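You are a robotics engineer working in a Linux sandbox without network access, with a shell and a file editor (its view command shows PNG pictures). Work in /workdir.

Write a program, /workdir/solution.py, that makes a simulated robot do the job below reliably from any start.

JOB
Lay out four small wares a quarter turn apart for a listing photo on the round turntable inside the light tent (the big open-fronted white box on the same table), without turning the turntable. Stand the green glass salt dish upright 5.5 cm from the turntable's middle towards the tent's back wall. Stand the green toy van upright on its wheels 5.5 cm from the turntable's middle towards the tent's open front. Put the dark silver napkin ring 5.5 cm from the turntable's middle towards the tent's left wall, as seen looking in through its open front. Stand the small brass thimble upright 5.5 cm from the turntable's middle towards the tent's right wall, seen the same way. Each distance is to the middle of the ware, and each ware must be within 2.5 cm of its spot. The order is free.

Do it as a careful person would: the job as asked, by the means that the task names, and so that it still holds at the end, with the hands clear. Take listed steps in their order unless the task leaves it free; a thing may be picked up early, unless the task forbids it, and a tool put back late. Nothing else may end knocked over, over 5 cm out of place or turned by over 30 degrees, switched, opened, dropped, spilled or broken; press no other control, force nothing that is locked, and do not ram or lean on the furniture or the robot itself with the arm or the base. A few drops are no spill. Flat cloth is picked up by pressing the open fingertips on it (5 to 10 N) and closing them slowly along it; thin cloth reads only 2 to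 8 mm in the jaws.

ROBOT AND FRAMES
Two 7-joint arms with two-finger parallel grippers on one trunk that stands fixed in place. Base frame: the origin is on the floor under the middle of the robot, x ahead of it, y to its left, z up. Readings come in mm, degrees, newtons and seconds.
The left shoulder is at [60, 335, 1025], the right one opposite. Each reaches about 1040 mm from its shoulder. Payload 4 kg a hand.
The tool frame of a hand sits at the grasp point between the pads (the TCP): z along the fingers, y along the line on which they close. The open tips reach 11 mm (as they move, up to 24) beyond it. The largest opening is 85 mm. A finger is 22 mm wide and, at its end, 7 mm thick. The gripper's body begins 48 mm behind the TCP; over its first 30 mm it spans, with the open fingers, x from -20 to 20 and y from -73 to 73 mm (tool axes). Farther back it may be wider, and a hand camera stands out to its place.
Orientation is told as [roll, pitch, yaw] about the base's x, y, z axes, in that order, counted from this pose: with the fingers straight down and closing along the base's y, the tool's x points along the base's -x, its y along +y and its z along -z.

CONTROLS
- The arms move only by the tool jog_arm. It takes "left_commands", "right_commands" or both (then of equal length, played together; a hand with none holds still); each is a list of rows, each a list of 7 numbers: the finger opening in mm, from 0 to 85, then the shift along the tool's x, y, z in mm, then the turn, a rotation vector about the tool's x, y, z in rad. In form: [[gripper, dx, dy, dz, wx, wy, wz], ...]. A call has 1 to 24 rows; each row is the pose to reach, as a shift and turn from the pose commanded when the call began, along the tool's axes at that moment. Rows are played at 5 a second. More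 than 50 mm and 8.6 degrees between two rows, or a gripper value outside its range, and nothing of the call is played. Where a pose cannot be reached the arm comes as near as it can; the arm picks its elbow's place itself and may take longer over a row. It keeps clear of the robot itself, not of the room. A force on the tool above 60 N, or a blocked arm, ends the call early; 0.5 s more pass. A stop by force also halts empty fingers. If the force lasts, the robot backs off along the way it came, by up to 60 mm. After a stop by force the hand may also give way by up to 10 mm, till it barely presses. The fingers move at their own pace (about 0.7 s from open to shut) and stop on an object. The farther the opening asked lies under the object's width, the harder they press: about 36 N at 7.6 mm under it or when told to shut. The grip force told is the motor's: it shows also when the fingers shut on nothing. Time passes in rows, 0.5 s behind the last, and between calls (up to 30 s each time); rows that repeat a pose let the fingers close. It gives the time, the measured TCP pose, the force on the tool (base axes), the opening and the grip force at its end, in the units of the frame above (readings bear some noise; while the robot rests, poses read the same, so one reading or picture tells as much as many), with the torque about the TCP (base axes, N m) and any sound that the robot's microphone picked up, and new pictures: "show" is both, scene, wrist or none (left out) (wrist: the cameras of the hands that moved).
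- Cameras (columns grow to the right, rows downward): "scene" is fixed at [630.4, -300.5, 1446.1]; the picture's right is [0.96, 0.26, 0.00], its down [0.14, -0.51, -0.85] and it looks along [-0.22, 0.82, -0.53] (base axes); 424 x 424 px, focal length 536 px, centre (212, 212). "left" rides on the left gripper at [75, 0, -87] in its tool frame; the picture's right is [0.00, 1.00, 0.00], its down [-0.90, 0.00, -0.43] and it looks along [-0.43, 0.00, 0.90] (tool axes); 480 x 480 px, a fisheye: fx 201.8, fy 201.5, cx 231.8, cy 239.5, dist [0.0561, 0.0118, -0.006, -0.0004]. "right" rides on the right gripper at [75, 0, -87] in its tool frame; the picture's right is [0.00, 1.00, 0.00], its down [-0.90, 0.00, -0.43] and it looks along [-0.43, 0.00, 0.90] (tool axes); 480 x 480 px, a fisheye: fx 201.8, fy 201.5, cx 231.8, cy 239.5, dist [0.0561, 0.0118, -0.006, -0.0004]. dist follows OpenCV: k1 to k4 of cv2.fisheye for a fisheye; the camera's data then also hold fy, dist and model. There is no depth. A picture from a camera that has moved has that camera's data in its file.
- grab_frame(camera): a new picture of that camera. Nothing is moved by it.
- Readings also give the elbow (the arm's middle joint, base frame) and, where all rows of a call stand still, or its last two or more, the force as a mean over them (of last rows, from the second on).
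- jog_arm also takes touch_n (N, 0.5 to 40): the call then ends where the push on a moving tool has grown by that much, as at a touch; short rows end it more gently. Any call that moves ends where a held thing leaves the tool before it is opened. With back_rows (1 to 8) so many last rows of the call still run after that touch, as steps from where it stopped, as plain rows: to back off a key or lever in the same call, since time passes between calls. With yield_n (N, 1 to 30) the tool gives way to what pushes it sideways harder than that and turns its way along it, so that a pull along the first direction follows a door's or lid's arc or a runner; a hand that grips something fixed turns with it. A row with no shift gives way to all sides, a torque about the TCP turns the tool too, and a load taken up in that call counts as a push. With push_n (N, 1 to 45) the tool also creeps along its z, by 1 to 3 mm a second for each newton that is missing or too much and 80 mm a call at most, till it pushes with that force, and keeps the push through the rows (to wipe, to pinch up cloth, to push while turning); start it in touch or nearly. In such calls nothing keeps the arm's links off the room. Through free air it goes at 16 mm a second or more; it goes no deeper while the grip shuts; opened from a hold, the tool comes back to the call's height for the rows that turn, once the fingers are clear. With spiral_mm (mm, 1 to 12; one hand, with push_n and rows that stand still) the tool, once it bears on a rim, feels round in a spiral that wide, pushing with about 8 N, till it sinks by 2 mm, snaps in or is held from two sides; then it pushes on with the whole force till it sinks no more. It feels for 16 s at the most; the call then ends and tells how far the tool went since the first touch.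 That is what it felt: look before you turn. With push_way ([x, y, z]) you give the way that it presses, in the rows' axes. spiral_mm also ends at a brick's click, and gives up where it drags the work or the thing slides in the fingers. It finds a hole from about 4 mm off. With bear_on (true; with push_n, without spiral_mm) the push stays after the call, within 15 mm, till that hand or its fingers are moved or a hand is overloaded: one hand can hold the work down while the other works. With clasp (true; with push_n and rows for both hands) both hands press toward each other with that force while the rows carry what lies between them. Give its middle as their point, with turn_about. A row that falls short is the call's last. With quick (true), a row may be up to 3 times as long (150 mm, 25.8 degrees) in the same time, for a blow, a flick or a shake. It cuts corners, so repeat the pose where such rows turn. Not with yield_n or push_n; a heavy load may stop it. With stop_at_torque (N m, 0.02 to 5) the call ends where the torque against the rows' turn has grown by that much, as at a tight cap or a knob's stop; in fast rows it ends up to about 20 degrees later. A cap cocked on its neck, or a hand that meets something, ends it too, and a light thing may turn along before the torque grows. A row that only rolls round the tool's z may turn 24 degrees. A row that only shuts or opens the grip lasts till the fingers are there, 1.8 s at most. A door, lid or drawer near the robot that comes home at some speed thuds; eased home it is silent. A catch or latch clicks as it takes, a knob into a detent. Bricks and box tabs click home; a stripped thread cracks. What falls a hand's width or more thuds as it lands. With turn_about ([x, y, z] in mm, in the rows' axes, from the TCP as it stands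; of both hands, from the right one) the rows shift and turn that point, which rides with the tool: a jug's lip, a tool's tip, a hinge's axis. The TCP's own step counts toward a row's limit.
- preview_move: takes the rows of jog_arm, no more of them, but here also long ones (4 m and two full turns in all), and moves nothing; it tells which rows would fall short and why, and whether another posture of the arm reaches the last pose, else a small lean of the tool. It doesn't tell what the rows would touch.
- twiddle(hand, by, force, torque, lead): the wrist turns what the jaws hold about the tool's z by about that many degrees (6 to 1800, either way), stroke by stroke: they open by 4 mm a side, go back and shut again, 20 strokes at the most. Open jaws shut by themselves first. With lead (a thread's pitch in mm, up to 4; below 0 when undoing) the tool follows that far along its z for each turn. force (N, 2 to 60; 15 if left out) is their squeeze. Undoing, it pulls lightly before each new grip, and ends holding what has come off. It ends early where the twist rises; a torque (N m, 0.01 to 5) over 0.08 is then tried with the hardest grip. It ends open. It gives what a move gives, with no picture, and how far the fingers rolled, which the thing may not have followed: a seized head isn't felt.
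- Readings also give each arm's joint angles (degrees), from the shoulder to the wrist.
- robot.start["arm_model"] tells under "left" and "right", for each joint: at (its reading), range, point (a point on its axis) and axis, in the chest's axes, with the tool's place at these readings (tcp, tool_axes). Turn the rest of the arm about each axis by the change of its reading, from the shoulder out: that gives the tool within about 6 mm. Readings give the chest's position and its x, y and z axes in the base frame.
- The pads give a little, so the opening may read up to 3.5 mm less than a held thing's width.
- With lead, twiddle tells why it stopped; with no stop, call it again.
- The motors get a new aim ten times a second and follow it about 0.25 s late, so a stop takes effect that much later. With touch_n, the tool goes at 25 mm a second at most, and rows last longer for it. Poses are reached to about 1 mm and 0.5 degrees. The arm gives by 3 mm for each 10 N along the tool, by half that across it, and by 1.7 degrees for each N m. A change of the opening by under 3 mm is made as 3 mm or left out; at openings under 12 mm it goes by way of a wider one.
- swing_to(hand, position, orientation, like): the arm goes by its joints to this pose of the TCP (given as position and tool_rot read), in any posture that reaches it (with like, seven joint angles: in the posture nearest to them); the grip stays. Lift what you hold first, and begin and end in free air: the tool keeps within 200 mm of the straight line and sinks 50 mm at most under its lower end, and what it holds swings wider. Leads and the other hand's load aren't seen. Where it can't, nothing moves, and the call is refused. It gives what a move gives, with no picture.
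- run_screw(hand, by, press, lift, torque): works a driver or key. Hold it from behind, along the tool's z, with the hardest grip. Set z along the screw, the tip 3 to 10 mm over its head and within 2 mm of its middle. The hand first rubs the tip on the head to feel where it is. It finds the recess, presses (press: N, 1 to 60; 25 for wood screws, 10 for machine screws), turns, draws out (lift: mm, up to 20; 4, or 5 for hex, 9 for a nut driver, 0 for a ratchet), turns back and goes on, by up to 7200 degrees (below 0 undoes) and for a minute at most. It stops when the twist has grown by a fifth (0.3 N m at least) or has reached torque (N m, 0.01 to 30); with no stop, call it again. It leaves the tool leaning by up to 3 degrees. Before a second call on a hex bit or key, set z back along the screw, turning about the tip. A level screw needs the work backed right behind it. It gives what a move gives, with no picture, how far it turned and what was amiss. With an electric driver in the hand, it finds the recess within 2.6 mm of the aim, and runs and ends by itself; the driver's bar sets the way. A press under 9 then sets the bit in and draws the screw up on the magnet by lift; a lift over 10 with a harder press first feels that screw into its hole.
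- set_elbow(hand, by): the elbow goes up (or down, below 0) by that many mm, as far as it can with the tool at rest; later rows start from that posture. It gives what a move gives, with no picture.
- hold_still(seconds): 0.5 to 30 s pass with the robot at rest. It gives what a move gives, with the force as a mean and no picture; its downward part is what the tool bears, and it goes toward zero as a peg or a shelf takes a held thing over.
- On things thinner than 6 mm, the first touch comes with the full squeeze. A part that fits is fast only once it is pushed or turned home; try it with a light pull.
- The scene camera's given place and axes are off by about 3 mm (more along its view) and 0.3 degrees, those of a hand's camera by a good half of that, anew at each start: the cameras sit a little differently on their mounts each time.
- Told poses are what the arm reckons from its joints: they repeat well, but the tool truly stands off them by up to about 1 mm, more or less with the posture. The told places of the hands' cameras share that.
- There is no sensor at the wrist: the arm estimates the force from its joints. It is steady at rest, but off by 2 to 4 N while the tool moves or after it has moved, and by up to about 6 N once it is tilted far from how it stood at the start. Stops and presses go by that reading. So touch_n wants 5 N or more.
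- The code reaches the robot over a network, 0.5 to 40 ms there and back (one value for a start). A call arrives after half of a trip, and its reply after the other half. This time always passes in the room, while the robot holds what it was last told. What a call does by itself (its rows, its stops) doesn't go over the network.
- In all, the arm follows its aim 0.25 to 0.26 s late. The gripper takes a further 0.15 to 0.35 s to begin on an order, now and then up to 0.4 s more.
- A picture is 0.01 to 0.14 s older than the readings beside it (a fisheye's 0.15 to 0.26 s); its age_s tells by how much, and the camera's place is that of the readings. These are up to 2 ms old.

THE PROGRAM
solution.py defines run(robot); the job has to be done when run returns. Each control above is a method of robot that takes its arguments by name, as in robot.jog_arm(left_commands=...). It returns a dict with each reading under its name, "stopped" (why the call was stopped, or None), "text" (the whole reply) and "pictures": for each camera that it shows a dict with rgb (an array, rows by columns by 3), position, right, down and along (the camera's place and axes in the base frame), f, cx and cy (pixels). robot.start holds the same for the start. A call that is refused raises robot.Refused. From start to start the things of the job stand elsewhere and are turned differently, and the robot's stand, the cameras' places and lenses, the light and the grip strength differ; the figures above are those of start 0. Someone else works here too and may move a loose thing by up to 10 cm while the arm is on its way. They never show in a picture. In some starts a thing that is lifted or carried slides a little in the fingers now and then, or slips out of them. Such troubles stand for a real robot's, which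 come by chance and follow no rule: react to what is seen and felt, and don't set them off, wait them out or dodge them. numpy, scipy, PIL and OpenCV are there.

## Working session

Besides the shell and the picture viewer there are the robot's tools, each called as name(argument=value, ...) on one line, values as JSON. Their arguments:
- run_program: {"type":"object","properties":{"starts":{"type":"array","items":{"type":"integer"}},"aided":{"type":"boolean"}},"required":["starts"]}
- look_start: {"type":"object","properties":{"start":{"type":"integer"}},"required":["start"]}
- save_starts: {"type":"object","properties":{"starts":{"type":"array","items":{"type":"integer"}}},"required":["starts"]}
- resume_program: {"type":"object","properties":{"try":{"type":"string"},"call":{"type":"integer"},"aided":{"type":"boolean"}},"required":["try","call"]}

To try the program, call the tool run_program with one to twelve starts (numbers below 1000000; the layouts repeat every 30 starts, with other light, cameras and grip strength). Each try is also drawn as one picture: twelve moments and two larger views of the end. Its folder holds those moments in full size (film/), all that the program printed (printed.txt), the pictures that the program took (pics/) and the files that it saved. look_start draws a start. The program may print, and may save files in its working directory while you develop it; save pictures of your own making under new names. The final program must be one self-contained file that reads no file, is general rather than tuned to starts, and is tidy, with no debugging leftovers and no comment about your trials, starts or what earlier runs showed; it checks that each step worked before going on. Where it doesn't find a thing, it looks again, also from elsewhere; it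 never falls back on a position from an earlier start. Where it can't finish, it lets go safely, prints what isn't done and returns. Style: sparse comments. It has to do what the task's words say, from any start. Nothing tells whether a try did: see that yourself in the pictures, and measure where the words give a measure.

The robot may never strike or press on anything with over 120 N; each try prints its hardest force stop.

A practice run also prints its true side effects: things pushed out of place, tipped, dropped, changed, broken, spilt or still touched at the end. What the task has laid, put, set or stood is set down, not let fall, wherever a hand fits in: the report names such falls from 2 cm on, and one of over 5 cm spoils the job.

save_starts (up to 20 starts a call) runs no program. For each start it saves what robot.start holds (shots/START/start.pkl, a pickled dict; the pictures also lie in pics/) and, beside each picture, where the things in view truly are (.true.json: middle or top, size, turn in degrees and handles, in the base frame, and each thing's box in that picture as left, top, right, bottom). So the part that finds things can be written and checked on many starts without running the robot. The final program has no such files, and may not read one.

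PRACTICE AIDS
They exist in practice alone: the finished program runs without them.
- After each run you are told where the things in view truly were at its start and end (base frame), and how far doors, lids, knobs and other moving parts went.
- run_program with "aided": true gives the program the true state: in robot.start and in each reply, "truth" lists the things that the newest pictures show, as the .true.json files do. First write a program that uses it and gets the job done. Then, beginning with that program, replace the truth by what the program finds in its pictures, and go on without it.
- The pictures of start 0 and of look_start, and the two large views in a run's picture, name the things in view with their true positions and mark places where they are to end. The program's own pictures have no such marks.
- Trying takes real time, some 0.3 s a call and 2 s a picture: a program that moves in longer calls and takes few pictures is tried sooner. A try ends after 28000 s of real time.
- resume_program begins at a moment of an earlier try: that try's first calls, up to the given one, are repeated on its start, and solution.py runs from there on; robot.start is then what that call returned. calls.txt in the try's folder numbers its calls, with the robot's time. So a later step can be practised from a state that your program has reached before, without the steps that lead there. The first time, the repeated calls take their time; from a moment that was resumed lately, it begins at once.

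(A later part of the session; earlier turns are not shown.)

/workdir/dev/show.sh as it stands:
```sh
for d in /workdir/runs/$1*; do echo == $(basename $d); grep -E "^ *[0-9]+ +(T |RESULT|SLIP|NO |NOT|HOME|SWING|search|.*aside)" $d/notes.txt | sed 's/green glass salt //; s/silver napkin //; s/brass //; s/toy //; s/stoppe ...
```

View /workdir/runs/020_start218/film.png

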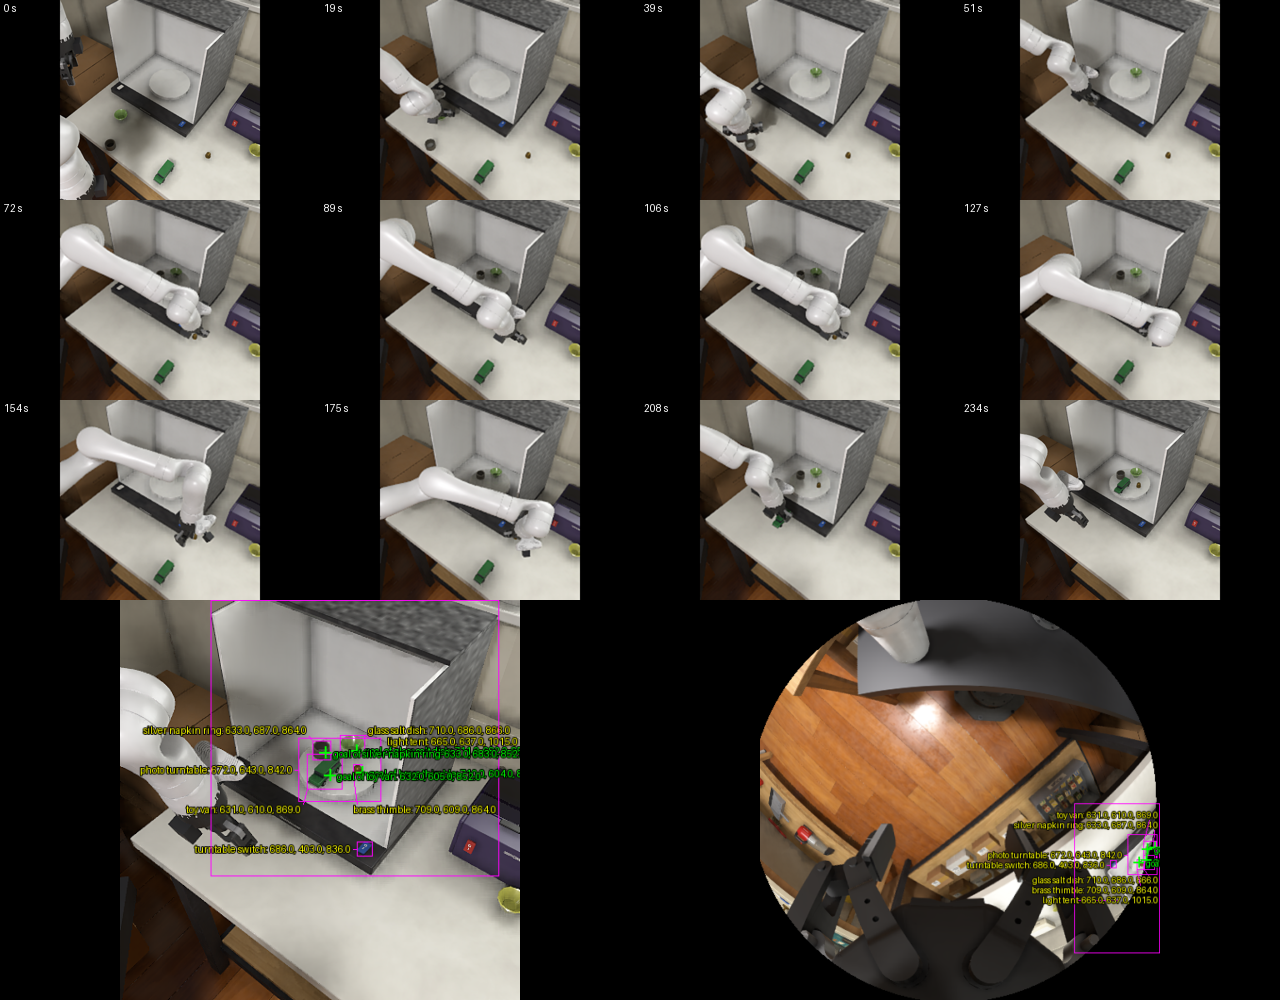

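```bash
cd /workdir/dev; awk '$1>=42 && $1<=135' ../runs/020_start218/notes.txt | grep -v "no way\|locate" | tr -s ' ' | cut -c1-140; OMP_NUM_THREADS=1 python t_log.py 020_start218 46 57 | cut -c1-190
```

```text
 42 shift [-87.6 42.1 0. ] 0
 42 brass thimble [ 250. -165. 812.] 36.99999999999997 [ 250. -172. 830. 90. 25.] [ 55. -7. 882. 90. 25.]
 45 shift [-0.3 -0.1 0. ] 0
 48 shift [-0. -0.2 0. ] 0
 48 brass thimble [ 250. -166. 812.] 37.0 [ 254. -173. 829. 120. 30.] [ 55. -8. 881. 90. 30.]
 51 shift [-0.1 -1.7 0. ] 0
 54 shift [0.7 0.6 0. ] 0
 56 NO GRIP stopped in row 6 (left hand): the force on the tool changed by as much as was asked; the commanded pose now lies on the row's li
 58 study brass thimble
 67 brass thimble [ 250. -165. 812.] 37.0 [ 250. -172. 830. 90. 25.] [ 55. -7. 882. 90. 25.]
 70 shift [-0.4 -0.1 0. ] 0
 73 shift [0.5 0.3 0. ] 0
 75 NO GRIP stopped in row 5 (left hand): the force on the tool changed by as much as was asked; the commanded pose now lies on the row's li
 77 study brass thimble
 86 brass thimble [ 250. -165. 812.] 37.00000000000003 [ 254. -172. 829. 120. 30.] [ 55. -8. 881. 90. 30.]
 89 shift [ 0.1 -1.8 0. ] 0
 92 shift [-0. 0.4 0. ] 0
 94 NO GRIP stopped in row 6 (left hand): the force on the tool changed by as much as was asked; the commanded pose now lies on the row's li
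 96 study brass thimble
105 brass thimble [ 250. -166. 812.] 31.99999999999997 [ 251. -172. 830. 285. -25.] [ 55. -7. 882. 270. -25.]
109 shift [6.5 0. 0. ] 0
112 shift [-0.4 -0.3 0. ] 0
112 brass thimble [ 256. -166. 812.] 44.99999999999997 [ 252. -172. 830. 60. 25.] [ 55. -7. 882. 90. 25.]
116 shift [-5.1 2.2 0. ] 0
119 shift [-0.3 -0.4 0. ] 0
119 brass thimble [ 250. -164. 812.] 36.999999999999986 [ 255. -169. 830. 315. -25.] [ 55. -7. 882. 270. -25.]
122 shift [4.9 0.1 0. ] 0
125 shift [-0.2 -0.1 0. ] 0
129 at grip [-0.2 0. 0. ]
130 grip 20.1 43.3 [ -2.4 71.7 -45.8 39.4 66.1 90.9 63. ]
46 jog_arm n=1 t=71.7 [246.0, -168.1, 859.9, 89.9, 25.0] w=37.3 g=0.0 F=[0.6, 0.1, -0.6]  []
48 grab_frame
49 jog_arm n=10 t=76.9 [249.8, -168.7, 893.6, 119.9, 29.9] w=37.3 g=0.0 F=[0.6, 0.4, -0.3]  []
51 grab_frame
52 jog_arm n=1 t=78.9 [250.0, -168.4, 859.0, 119.9, 30.1] w=37.3 g=0.0 F=[0.1, -0.1, -0.2]  []
54 grab_frame
55 jog_arm n=1 t=81.6 [250.4, -169.1, 857.2, 119.8, 30.1] w=37.3 g=0.1 F=[-1.0, 0.6, 1.3]  []
56 jog_arm n=6 t=83.4 [252.6, -170.3, 841.1, 119.9, 30.0] w=37.3 g=0.1 F=[2.3, 0.9, 0.0] stopped in row 6 (left hand): the force on the tool changed by as much []
57 jog_arm n=3 t=84.5 [252.2, -170.4, 841.2, 119.8, 29.9] w=37.3 g=0.1 F=[3.3, 0.7, -0.5]  []
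```

run_program(starts=[220,221,222,223,224,225,226,227,228,229])

```text
start 220: the program ran to its end; ended at 128 s after 90 calls; force stops 0; side effects: none; picture: runs/021_start220/film.png
truly, at the start (base frame, mm): glass salt dish middle [261.0, 409.0, 814.0], turned -44.0 degrees; photo turntable top top [636.0, 608.0, 852.0], turned -45.0 degrees; silver napkin ring middle [361.0, 337.0, 812.0], turned 129.0 degrees; brass thimble middle [523.0, 407.0, 812.0], turned 134.0 degrees; toy van middle [413.0, 267.0, 817.0], turned -135.0 degrees; photo turntable middle [636.0, 608.0, 842.0], turned to -0.0 degrees (shut 0.0, open 180.0); tent light switch middle [396.0, 622.0, 836.0], turned to -7.0 degrees (shut -7.0, open 7.0); light tent middle [630.0, 602.0, 1015.0], turned -45.0 degrees; turntable switch middle [651.0, 368.0, 836.0], turned to -7.0 degrees (shut -7.0, open 7.0)
truly, at the end (base frame, mm): glass salt dish middle [671.0, 648.0, 866.0], turned -150.0 degrees; photo turntable top top [636.0, 608.0, 852.0], turned -45.0 degrees; silver napkin ring middle [594.0, 648.0, 864.0], turned 100.0 degrees; brass thimble middle [673.0, 571.0, 864.0], turned 134.0 degrees; toy van middle [595.0, 571.0, 869.0], turned -135.0 degrees; photo turntable middle [636.0, 608.0, 842.0], turned to -0.0 degrees (shut 0.0, open 180.0); turntable switch middle [651.0, 368.0, 836.0], turned to -7.0 degrees (shut -7.0, open 7.0); tent light switch middle [396.0, 622.0, 836.0], turned to -7.0 degrees (shut -7.0, open 7.0); light tent middle [630.0, 602.0, 1015.0], turned -45.0 degrees
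truly, parts that move: photo turntable turns from 0 (shut) to 180 (open) degrees: -0 at the start, -0 to -0 on the way, -0 at the end; tent light switch turns from -7 (shut) to 7 (open) degrees: -7 at the start, -7 to -7 on the way, -7 at the end; turntable switch turns from -7 (shut) to 7 (open) degrees: -7 at the start, -7 to -7 on the way, -7 at the end; ultraviolet box lid turns from 0 (shut) to 100 (open) degrees: -0 at the start, -0 to -0 on the way, -0 at the end
All four wares are on their spots.

start 221: the program ran to its end; ended at 164 s after 125 calls; force stops 0; side effects: none; picture: runs/021_start221/film.png
truly, at the start (base frame, mm): glass salt dish middle [342.0, 468.0, 814.0], turned 46.0 degrees; photo turntable top top [672.0, 643.0, 852.0], turned -45.0 degrees; silver napkin ring middle [496.0, 453.0, 812.0], turned -135.0 degrees; brass thimble middle [743.0, 299.0, 812.0], turned 140.0 degrees; toy van middle [642.0, 320.0, 817.0], turned -135.0 degrees; photo turntable middle [672.0, 643.0, 842.0], turned to -0.0 degrees (shut 0.0, open 180.0); tent light switch middle [432.0, 658.0, 836.0], turned to -7.0 degrees (shut -7.0, open 7.0); light tent middle [665.0, 637.0, 1015.0], turned -45.0 degrees; turntable switch middle [686.0, 403.0, 836.0], turned to -7.0 degrees (shut -7.0, open 7.0)
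truly, at the end (base frame, mm): glass salt dish middle [714.0, 682.0, 866.0], turned -25.0 degrees; photo turntable top top [672.0, 643.0, 852.0], turned -45.0 degrees; silver napkin ring middle [637.0, 683.0, 864.0], turned -135.0 degrees; brass thimble middle [715.0, 605.0, 864.0], turned 141.0 degrees; toy van middle [636.0, 605.0, 869.0], turned -135.0 degrees; photo turntable middle [672.0, 643.0, 842.0], turned to 0.0 degrees (shut 0.0, open 180.0); turntable switch middle [686.0, 403.0, 836.0], turned to -7.0 degrees (shut -7.0, open 7.0); tent light switch middle [432.0, 658.0, 836.0], turned to -7.0 degrees (shut -7.0, open 7.0); light tent middle [665.0, 637.0, 1015.0], turned -45.0 degrees
truly, parts that move: photo turntable turns from 0 (shut) to 180 (open) degrees: -0 at the start, -0 to -0 on the way, 0 at the end; tent light switch turns from -7 (shut) to 7 (open) degrees: -7 at the start, -7 to -7 on the way, -7 at the end; turntable switch turns from -7 (shut) to 7 (open) degrees: -7 at the start, -7 to -7 on the way, -7 at the end; ultraviolet box lid turns from 0 (shut) to 100 (open) degrees: -0 at the start, -0 to -0 on the way, -0 at the end; ultraviolet box power switch turns from -7 (shut) to 7 (open) degrees: -7 at the start, -7 to -7 on the way, -7 at the end
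All four wares are on their spots.

start 222: the program ran to its end; ended at 178 s after 137 calls; force stops 0; side effects: none; picture: runs/021_start222/film.png
truly, at the start (base frame, mm): glass salt dish middle [322.0, 512.0, 814.0], turned 135.0 degrees; photo turntable top top [672.0, 643.0, 852.0], turned -45.0 degrees; silver napkin ring middle [520.0, 438.0, 812.0], turned 123.0 degrees; brass thimble middle [504.0, 350.0, 812.0], turned 105.0 degrees; toy van middle [591.0, 223.0, 817.0], turned -135.0 degrees; photo turntable middle [672.0, 643.0, 842.0], turned to -0.0 degrees (shut 0.0, open 180.0); tent light switch middle [432.0, 658.0, 836.0], turned to -7.0 degrees (shut -7.0, open 7.0); turntable switch middle [686.0, 403.0, 836.0], turned to -7.0 degrees (shut -7.0, open 7.0); light tent middle [665.0, 637.0, 1015.0], turned -45.0 degrees
truly, at the end (base frame, mm): glass salt dish middle [713.0, 683.0, 866.0], turned 60.0 degrees; photo turntable top top [672.0, 643.0, 852.0], turned -46.0 degrees; silver napkin ring middle [634.0, 683.0, 864.0], turned 123.0 degrees; brass thimble middle [711.0, 607.0, 864.0], turned 103.0 degrees; toy van middle [633.0, 605.0, 869.0], turned -135.0 degrees; photo turntable middle [672.0, 643.0, 842.0], turned to -1.4 degrees (shut 0.0, open 180.0); turntable switch middle [686.0, 403.0, 836.0], turned to -7.0 degrees (shut -7.0, open 7.0); tent light switch middle [432.0, 658.0, 836.0], turned to -7.0 degrees (shut -7.0, open 7.0); light tent middle [665.0, 637.0, 1015.0], turned -45.0 degrees
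truly, parts that move: photo turntable turns from 0 (shut) to 180 (open) degrees: -0 at the start, -1.4 to -0 on the way, -1.4 at the end; tent light switch turns from -7 (shut) to 7 (open) degrees: -7 at the start, -7 to -7 on the way, -7 at the end; turntable switch turns from -7 (shut) to 7 (open) degrees: -7 at the start, -7 to -7 on the way, -7 at the end; ultraviolet box power switch turns from -7 (shut) to 7 (open) degrees: -7 at the start, -7 to -7 on the way, -7 at the end; ultraviolet box lid turns from 0 (shut) to 100 (open) degrees: -0 at the start, -0 to -0 on the way, -0 at the end
All four wares are on their spots.

start 223: the program ran to its end; ended at 262 s after 215 calls; force stops 0; side effects: none; picture: runs/021_start223/film.png
truly, at the start (base frame, mm): glass salt dish middle [395.0, 506.0, 814.0], turned -135.0 degrees; photo turntable top top [672.0, 643.0, 852.0], turned -45.0 degrees; silver napkin ring middle [474.0, 368.0, 812.0], turned -131.0 degrees; brass thimble middle [555.0, 226.0, 812.0], turned 41.0 degrees; toy van middle [479.0, 290.0, 817.0], turned -135.0 degrees; photo turntable middle [672.0, 643.0, 842.0], turned to -0.0 degrees (shut 0.0, open 180.0); tent light switch middle [432.0, 658.0, 836.0], turned to -7.0 degrees (shut -7.0, open 7.0); light tent middle [665.0, 637.0, 1015.0], turned -45.0 degrees
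truly, at the end (base frame, mm): glass salt dish middle [711.0, 679.0, 866.0], turned 177.0 degrees; photo turntable top top [672.0, 643.0, 852.0], turned -47.0 degrees; silver napkin ring middle [632.0, 680.0, 864.0], turned -146.0 degrees; brass thimble middle [710.0, 604.0, 864.0], turned 36.0 degrees; toy van middle [632.0, 603.0, 869.0], turned -135.0 degrees; photo turntable middle [672.0, 643.0, 842.0], turned to -1.7 degrees (shut 0.0, open 180.0); turntable switch middle [686.0, 403.0, 836.0], turned to -7.0 degrees (shut -7.0, open 7.0); tent light switch middle [432.0, 658.0, 836.0], turned to -7.0 degrees (shut -7.0, open 7.0); light tent middle [665.0, 637.0, 1015.0], turned -45.0 degrees
truly, parts that move: photo turntable turns from 0 (shut) to 180 (open) degrees: -0 at the start, -1.7 to 0.1 on the way, -1.7 at the end; tent light switch turns from -7 (shut) to 7 (open) degrees: -7 at the start, -7 to -7 on the way, -7 at the end; turntable switch turns from -7 (shut) to 7 (open) degrees: -7 at the start, -7 to -7 on the way, -7 at the end; ultraviolet box power switch turns from -7 (shut) to 7 (open) degrees: -7 at the start, -7 to -7 on the way, -7 at the end; ultraviolet box lid turns from 0 (shut) to 100 (open) degrees: -0 at the start, -0 to -0 on the way, -0 at the end
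All four wares are on their spots.

start 224: the program ran to its end; ended at 128 s after 92 calls; force stops 0; side effects: none; picture: runs/021_start224/film.png
truly, at the start (base frame, mm): glass salt dish middle [327.0, 419.0, 814.0], turned -140.0 degrees; photo turntable top top [672.0, 643.0, 852.0], turned -45.0 degrees; silver napkin ring middle [437.0, 375.0, 812.0], turned -48.0 degrees; brass thimble middle [699.0, 313.0, 812.0], turned 4.0 degrees; toy van middle [513.0, 445.0, 817.0], turned -135.0 degrees; photo turntable middle [672.0, 643.0, 842.0], turned to -0.0 degrees (shut 0.0, open 180.0); tent light switch middle [432.0, 658.0, 836.0], turned to -7.0 degrees (shut -7.0, open 7.0); turntable switch middle [686.0, 403.0, 836.0], turned to -7.0 degrees (shut -7.0, open 7.0); light tent middle [665.0, 637.0, 1015.0], turned -45.0 degrees
truly, at the end (base frame, mm): glass salt dish middle [709.0, 684.0, 866.0], turned 148.0 degrees; photo turntable top top [672.0, 643.0, 852.0], turned -45.0 degrees; silver napkin ring middle [632.0, 685.0, 864.0], turned -69.0 degrees; brass thimble middle [709.0, 607.0, 864.0], turned 5.0 degrees; toy van middle [632.0, 608.0, 869.0], turned -135.0 degrees; photo turntable middle [672.0, 643.0, 842.0], turned to 0.0 degrees (shut 0.0, open 180.0); turntable switch middle [686.0, 403.0, 836.0], turned to -7.0 degrees (shut -7.0, open 7.0); tent light switch middle [432.0, 658.0, 836.0], turned to -7.0 degrees (shut -7.0, open 7.0); light tent middle [665.0, 637.0, 1015.0], turned -45.0 degrees
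truly, parts that move: photo turntable turns from 0 (shut) to 180 (open) degrees: -0 at the start, -0 to -0 on the way, 0 at the end; tent light switch turns from -7 (shut) to 7 (open) degrees: -7 at the start, -7 to -7 on the way, -7 at the end; turntable switch turns from -7 (shut) to 7 (open) degrees: -7 at the start, -7 to -7 on the way, -7 at the end; ultraviolet box power switch turns from -7 (shut) to 7 (open) degrees: -7 at the start, -7 to -7 on the way, -7 at the end; ultraviolet box lid turns from 0 (shut) to 100 (open) degrees: -0 at the start, -0 to -0 on the way, -0 at the end
All four wares are on their spots.

start 225: the program ran to its end; ended at 153 s after 111 calls; force stops 0; side effects: none; picture: runs/021_start225/film.png
truly, at the start (base frame, mm): glass salt dish middle [331.0, 547.0, 814.0], turned 132.0 degrees; photo turntable top top [672.0, 643.0, 852.0], turned -45.0 degrees; silver napkin ring middle [474.0, 390.0, 812.0], turned 135.0 degrees; brass thimble middle [559.0, 276.0, 812.0], turned 3.0 degrees; toy van middle [515.0, 306.0, 817.0], turned -135.0 degrees; photo turntable middle [672.0, 643.0, 842.0], turned to -0.0 degrees (shut 0.0, open 180.0); tent light switch middle [432.0, 658.0, 836.0], turned to -7.0 degrees (shut -7.0, open 7.0); light tent middle [665.0, 637.0, 1015.0], turned -45.0 degrees; turntable switch middle [686.0, 403.0, 836.0], turned to -7.0 degrees (shut -7.0, open 7.0)
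truly, at the end (base frame, mm): glass salt dish middle [712.0, 685.0, 866.0], turned 61.0 degrees; photo turntable top top [672.0, 643.0, 852.0], turned -45.0 degrees; silver napkin ring middle [634.0, 684.0, 864.0], turned 135.0 degrees; brass thimble middle [712.0, 607.0, 864.0], turned -72.0 degrees; toy van middle [635.0, 607.0, 869.0], turned -135.0 degrees; photo turntable middle [672.0, 643.0, 842.0], turned to -0.0 degrees (shut 0.0, open 180.0); turntable switch middle [686.0, 403.0, 836.0], turned to -7.0 degrees (shut -7.0, open 7.0); tent light switch middle [432.0, 658.0, 836.0], turned to -7.0 degrees (shut -7.0, open 7.0); light tent middle [665.0, 637.0, 1015.0], turned -45.0 degrees
truly, parts that move: photo turntable turns from 0 (shut) to 180 (open) degrees: -0 at the start, -0 to -0 on the way, -0 at the end; tent light switch turns from -7 (shut) to 7 (open) degrees: -7 at the start, -7 to -7 on the way, -7 at the end; turntable switch turns from -7 (shut) to 7 (open) degrees: -7 at the start, -7 to -7 on the way, -7 at the end; ultraviolet box lid turns from 0 (shut) to 100 (open) degrees: -0 at the start, -0 to -0 on the way, -0 at the end; ultraviolet box power switch turns from -7 (shut) to 7 (open) degrees: -7 at the start, -7 to -7 on the way, -7 at the end
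All four wares are on their spots.

start 226: the program ran to its end; ended at 146 s after 110 calls; force stops 0; side effects: none; picture: runs/021_start226/film.png
truly, at the start (base frame, mm): glass salt dish middle [325.0, 395.0, 814.0], turned 135.0 degrees; photo turntable top top [636.0, 608.0, 852.0], turned -45.0 degrees; silver napkin ring middle [400.0, 439.0, 812.0], turned -35.0 degrees; brass thimble middle [455.0, 349.0, 812.0], turned 155.0 degrees; toy van middle [564.0, 292.0, 817.0], turned -135.0 degrees; photo turntable middle [636.0, 608.0, 842.0], turned to -0.0 degrees (shut 0.0, open 180.0); tent light switch middle [396.0, 622.0, 836.0], turned to -7.0 degrees (shut -7.0, open 7.0); light tent middle [630.0, 602.0, 1015.0], turned -45.0 degrees; turntable switch middle [651.0, 368.0, 836.0], turned to -7.0 degrees (shut -7.0, open 7.0)
truly, at the end (base frame, mm): glass salt dish middle [670.0, 648.0, 866.0], turned 67.0 degrees; photo turntable top top [636.0, 608.0, 852.0], turned -47.0 degrees; silver napkin ring middle [592.0, 647.0, 864.0], turned -99.0 degrees; brass thimble middle [670.0, 571.0, 864.0], turned 155.0 degrees; toy van middle [592.0, 570.0, 869.0], turned -135.0 degrees; photo turntable middle [636.0, 608.0, 842.0], turned to -1.5 degrees (shut 0.0, open 180.0); turntable switch middle [651.0, 368.0, 836.0], turned to -7.0 degrees (shut -7.0, open 7.0); tent light switch middle [396.0, 622.0, 836.0], turned to -7.0 degrees (shut -7.0, open 7.0); light tent middle [630.0, 602.0, 1015.0], turned -45.0 degrees
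truly, parts that move: photo turntable turns from 0 (shut) to 180 (open) degrees: -0 at the start, -1.5 to -0 on the way, -1.5 at the end; tent light switch turns from -7 (shut) to 7 (open) degrees: -7 at the start, -7 to -7 on the way, -7 at the end; turntable switch turns from -7 (shut) to 7 (open) degrees: -7 at the start, -7 to -7 on the way, -7 at the end; ultraviolet box lid turns from 0 (shut) to 100 (open) degrees: -0 at the start, -0 to -0 on the way, -0 at the end; ultraviolet box power switch turns from -7 (shut) to 7 (open) degrees: -7 at the start, -7 to -7 on the way, -7 at the end
All four wares are on their spots.

start 227: the program ran to its end; ended at 138 s after 93 calls; force stops 0; side effects: none; picture: runs/021_start227/film.png
truly, at the start (base frame, mm): glass salt dish middle [641.0, -482.0, 814.0], turned 46.0 degrees; photo turntable top top [714.0, -743.0, 852.0], turned -135.0 degrees; silver napkin ring middle [467.0, -516.0, 812.0], turned -50.0 degrees; brass thimble middle [450.0, -848.0, 812.0], turned -15.0 degrees; toy van middle [339.0, -610.0, 817.0], turned 135.0 degrees; photo turntable middle [714.0, -743.0, 842.0], turned to -0.0 degrees (shut 0.0, open 180.0); microwave power dial middle [716.0, 88.0, 1046.0], turned to 180.0 degrees (shut 0.0, open 180.0); microwave timer dial middle [716.0, 88.0, 949.0], turned to -0.0 degrees (shut 0.0, open 300.0); turntable switch middle [474.0, -757.0, 836.0], turned to -7.0 degrees (shut -7.0, open 7.0); microwave door middle [573.0, 270.0, 993.0], turned to 0.0 degrees (shut 0.0, open 100.0); tent light switch middle [728.0, -502.0, 836.0], turned to -7.0 degrees (shut -7.0, open 7.0); light tent middle [708.0, -736.0, 1015.0], turned -135.0 degrees
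truly, at the end (base frame, mm): glass salt dish middle [755.0, -786.0, 866.0], turned 51.0 degrees; photo turntable top top [714.0, -743.0, 852.0], turned -135.0 degrees; silver napkin ring middle [756.0, -710.0, 864.0], turned -50.0 degrees; brass thimble middle [677.0, -786.0, 864.0], turned -75.0 degrees; toy van middle [678.0, -709.0, 869.0], turned 135.0 degrees; photo turntable middle [714.0, -743.0, 842.0], turned to -0.0 degrees (shut 0.0, open 180.0); microwave power dial middle [716.0, 88.0, 1046.0], turned to 180.0 degrees (shut 0.0, open 180.0); turntable switch middle [474.0, -757.0, 836.0], turned to -7.0 degrees (shut -7.0, open 7.0); microwave timer dial middle [716.0, 88.0, 949.0], turned to -0.0 degrees (shut 0.0, open 300.0); microwave door middle [573.0, 270.0, 993.0], turned to 0.0 degrees (shut 0.0, open 100.0); tent light switch middle [728.0, -502.0, 836.0], turned to -7.0 degrees (shut -7.0, open 7.0); light tent middle [708.0, -736.0, 1015.0], turned -135.0 degrees
truly, parts that move: photo turntable turns from 0 (shut) to 180 (open) degrees: -0 at the start, -0 to -0 on the way, -0 at the end; microwave power dial turns from 0 (shut) to 180 (open) degrees: 180 at the start, 180 to 180 on the way, 180 at the end; microwave timer dial turns from 0 (shut) to 300 (open) degrees: -0 at the start, -0 to -0 on the way, -0 at the end; turntable switch turns from -7 (shut) to 7 (open) degrees: -7 at the start, -7 to -7 on the way, -7 at the end; microwave door turns from 0 (shut) to 100 (open) degrees: 0 at the start, 0 to 0 on the way, 0 at the end; tent light switch turns from -7 (shut) to 7 (open) degrees: -7 at the start, -7 to -7 on the way, -7 at the end; ultraviolet box power switch turns from -7 (shut) to 7 (open) degrees: -7 at the start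, -7 to -7 on the way, -7 at the end; ultraviolet box lid turns from 0 (shut) to 100 (open) degrees: -0 at the start, -0 to -0 on the way, -0 at the end
All four wares are on their spots.

start 228: the program ran to its end; ended at 124 s after 84 calls; force stops 0; side effects: none; picture: runs/021_start228/film.png
truly, at the start (base frame, mm): glass salt dish middle [293.0, 501.0, 814.0], turned 37.0 degrees; photo turntable top top [672.0, 643.0, 852.0], turned -45.0 degrees; silver napkin ring middle [392.0, 429.0, 812.0], turned 135.0 degrees; brass thimble middle [484.0, 377.0, 812.0], turned 177.0 degrees; toy van middle [590.0, 362.0, 817.0], turned -135.0 degrees; photo turntable middle [672.0, 643.0, 842.0], turned to -0.0 degrees (shut 0.0, open 180.0); tent light switch middle [432.0, 658.0, 836.0], turned to -7.0 degrees (shut -7.0, open 7.0); light tent middle [665.0, 637.0, 1015.0], turned -45.0 degrees; turntable switch middle [686.0, 403.0, 836.0], turned to -7.0 degrees (shut -7.0, open 7.0)
truly, at the end (base frame, mm): glass salt dish middle [709.0, 684.0, 866.0], turned -57.0 degrees; photo turntable top top [672.0, 643.0, 852.0], turned -45.0 degrees; silver napkin ring middle [631.0, 684.0, 864.0], turned 82.0 degrees; brass thimble middle [710.0, 607.0, 864.0], turned 177.0 degrees; toy van middle [631.0, 606.0, 869.0], turned -135.0 degrees; photo turntable middle [672.0, 643.0, 842.0], turned to 0.1 degrees (shut 0.0, open 180.0); turntable switch middle [686.0, 403.0, 836.0], turned to -7.0 degrees (shut -7.0, open 7.0); tent light switch middle [432.0, 658.0, 836.0], turned to -7.0 degrees (shut -7.0, open 7.0); light tent middle [665.0, 637.0, 1015.0], turned -45.0 degrees
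truly, parts that move: photo turntable turns from 0 (shut) to 180 (open) degrees: -0 at the start, -0 to 0.2 on the way, 0.1 at the end; tent light switch turns from -7 (shut) to 7 (open) degrees: -7 at the start, -7 to -7 on the way, -7 at the end; turntable switch turns from -7 (shut) to 7 (open) degrees: -7 at the start, -7 to -7 on the way, -7 at the end; ultraviolet box lid turns from 0 (shut) to 100 (open) degrees: -0 at the start, -0 to -0 on the way, -0 at the end; ultraviolet box power switch turns from -7 (shut) to 7 (open) degrees: -7 at the start, -7 to -7 on the way, -7 at the end
All four wares are on their spots.

start 229: the program ran to its end; ended at 154 s after 112 calls; force stops 0; side effects: none; picture: runs/021_start229/film.png
truly, at the start (base frame, mm): glass salt dish middle [298.0, 554.0, 814.0], turned -49.0 degrees; photo turntable top top [636.0, 608.0, 852.0], turned -45.0 degrees; silver napkin ring middle [409.0, 305.0, 812.0], turned 135.0 degrees; brass thimble middle [569.0, 132.0, 812.0], turned -38.0 degrees; toy van middle [485.0, 190.0, 817.0], turned -135.0 degrees; photo turntable middle [636.0, 608.0, 842.0], turned to -0.0 degrees (shut 0.0, open 180.0); tent light switch middle [396.0, 622.0, 836.0], turned to -7.0 degrees (shut -7.0, open 7.0); light tent middle [630.0, 602.0, 1015.0], turned -45.0 degrees; turntable switch middle [651.0, 368.0, 836.0], turned to -7.0 degrees (shut -7.0, open 7.0)
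truly, at the end (base frame, mm): glass salt dish middle [673.0, 650.0, 866.0], turned -120.0 degrees; photo turntable top top [636.0, 608.0, 852.0], turned -45.0 degrees; silver napkin ring middle [596.0, 648.0, 864.0], turned 104.0 degrees; brass thimble middle [675.0, 572.0, 864.0], turned -36.0 degrees; toy van middle [596.0, 571.0, 869.0], turned -135.0 degrees; photo turntable middle [636.0, 608.0, 842.0], turned to 0.2 degrees (shut 0.0, open 180.0); turntable switch middle [651.0, 368.0, 836.0], turned to -7.0 degrees (shut -7.0, open 7.0); tent light switch middle [396.0, 622.0, 836.0], turned to -7.0 degrees (shut -7.0, open 7.0); light tent middle [630.0, 602.0, 1015.0], turned -45.0 degrees
truly, parts that move: photo turntable turns from 0 (shut) to 180 (open) degrees: -0 at the start, -0 to 0.3 on the way, 0.2 at the end; tent light switch turns from -7 (shut) to 7 (open) degrees: -7 at the start, -7 to -7 on the way, -7 at the end; turntable switch turns from -7 (shut) to 7 (open) degrees: -7 at the start, -7 to -7 on the way, -7 at the end; ultraviolet box lid turns from 0 (shut) to 100 (open) degrees: -0 at the start, -0 to -0 on the way, -0 at the end; ultraviolet box power switch turns from -7 (shut) to 7 (open) degrees: -7 at the start, -7 to -7 on the way, -7 at the end
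All four wares are on their spots.
```

```bash
cd /workdir/dev; sh show.sh 021 | tr '\n' ';' | sed 's/;==/\n==/g'; echo; awk '$1>=30' ../runs/021_start223/notes.txt | grep -v "no way\|shift\|at grip" | tr -s ' ' | sed 's/\.0\b//g; s/, /,/g; s/\. / /g; s/\[ /[/g; s/green glass salt //; s/silver napkin //; s/brass //; s/toy //' | grep -v "locate [a-z]* 1" | cut -c1-100
```

```text
== 021_start220
== 021_start221
== 021_start222; 51 SLIP [55 -173 882 90 20.] 8 ; 77 SLIP [56 -94 902 90 20.] 9 
== 021_start223; 34 SLIP [-26 -261 874 101 20.] 30.4 ; 78 SLIP [94 -272 876 90 20.] 10.1 ;104 SLIP [55 -191 882 90 20.] 8.7 ;130 SLIP [50 -200 881 90 20.] 8.7 ;156 SLIP [53 -99 902 90 20.] 8.7 
== 021_start224
== 021_start225; 69 SLIP [-0 -225 891 90 15.] 24.8 
== 021_start226; 34 SLIP [-56 -225 882 90 20.] 30 
== 021_start227
== 021_start228
== 021_start229; 70 SLIP [29 -262 889 90 15.] 24.8 ;
 33 grip 41.6 42.5 [6.3 34.1 -4.6 109.5 32.4 44.9 -125 ]
 34 SLIP [-26 -261 874 101 20.] 30.4 stopped in row 8 (left hand): the held thing left the tool; the
 39 study ring
 48 locate ring 3 [(0.57,[1,-291,812],0)]
 48 ring [1 -291 812.] 66 [1 -296 829 90 20.] [-55 -5 881 90 20.]
 59 grip 41.6 43.1 [-3.7 26.6 2.3 126.5 45.9 15.9 -82.5]
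 61 touch [-0.7 1.1 16.6 0 0.3] [-2 1.4 -0.3] stopped in row 6 (left hand): the force on the tool ch
 62 touch [-0.1 0.4 16.7 -0 0.3] [-1.8 2 -0.1] stopped in row 4 (left hand): the force on the tool c
 66 thimble [213 -377 812.] 45 [213 -383 830 90 20.] [55 -6 882 90 20.]
 77 grip 18.8 32.8 [12.3 38.2 -17 102 45 43.3 -104.3]
 78 SLIP [94 -272 876 90 20.] 10.1 stopped in row 11 (left hand): the held thing left the tool; the 
 83 study thimble
 92 locate thimble 3 [(0.93,[122,-291,812],0),(0.65,[124,-291,809],96),(0.6,[118,-292,809],96)]
 92 thimble [122 -291 812.] 45 [122 -297 830 90 20.] [55 -6 882 90 20.]
103 grip 19.6 39 [-4.2 34.9 -16.8 110 50.1 34 -95.6]
104 SLIP [55 -191 882 90 20.] 8.7 stopped in row 10 (left hand): the held thing left the tool; the c
109 study thimble
118 locate thimble 3 [(0.87,[49,-224,812],0),(0.66,[48,-223,809],96),(0.64,[51,-223,809],96)]
118 thimble [49 -224 812.] 45 [49 -230 830 90 20.] [55 -6 882 90 20.]
129 grip 19.6 39.6 [-17.1 34.4 -15.8 111 49.5 28.7 -82.4]
130 SLIP [50 -200 881 90 20.] 8.7 stopped in row 5 (left hand): the held thing left the tool; the co
135 study thimble
144 locate thimble 3 [(0.87,[52,-224,812],0),(0.66,[51,-224,809],96),(0.63,[54,-224,809],96)]
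144 thimble [52 -224 812.] 45 [52 -230 830 90 20.] [55 -6 882 90 20.]
155 grip 19.6 40.9 [-17.1 34.6 -16.2 110.6 49.8 29.3 -83 ]
156 SLIP [53 -99 902 90 20.] 8.7 stopped in row 11 (left hand): the held thing left the tool; the co
161 study thimble
170 locate thimble 3 [(0.81,[54,-130,842],0),(0.66,[53,-129,839],96),(0.65,[56,-129,839],96)]
170 thimble [54 -130 842.] 45 [54 -136 860 90 20.] [55 -6 882 90 20.]
181 grip 19.6 35.8 [-26.3 39.8 -22.3 93.3 42 39.4 -65.3]
187 van [114 -384 817.] 61.000000000000014 [114 -387 831 90 15.] [0 -58 883 90 15.]
198 grip 37.2 43 [-1.9 31.4 -23.1 117 46.6 35.6 -100.7]
214 locate dish 3 [(0.8,[4,53,866],0),(0.51,[4,60,875],68),(0.46,[0,45,875],68)]
214 locate ring 3 [(0.54,[-52,-2,864],0),(-0.08,[1,-13,864],0)]
214 locate thimble 3 [(0.95,[56,-1,864],0),(0.72,[57,0,861],96),(0.66,[52,-2,861],96)]
214 locate van 3 [(0.81,[1,-56,869],0),(0.75,[1,-56,869],0),(0.72,[2,-56,869],0)]
```

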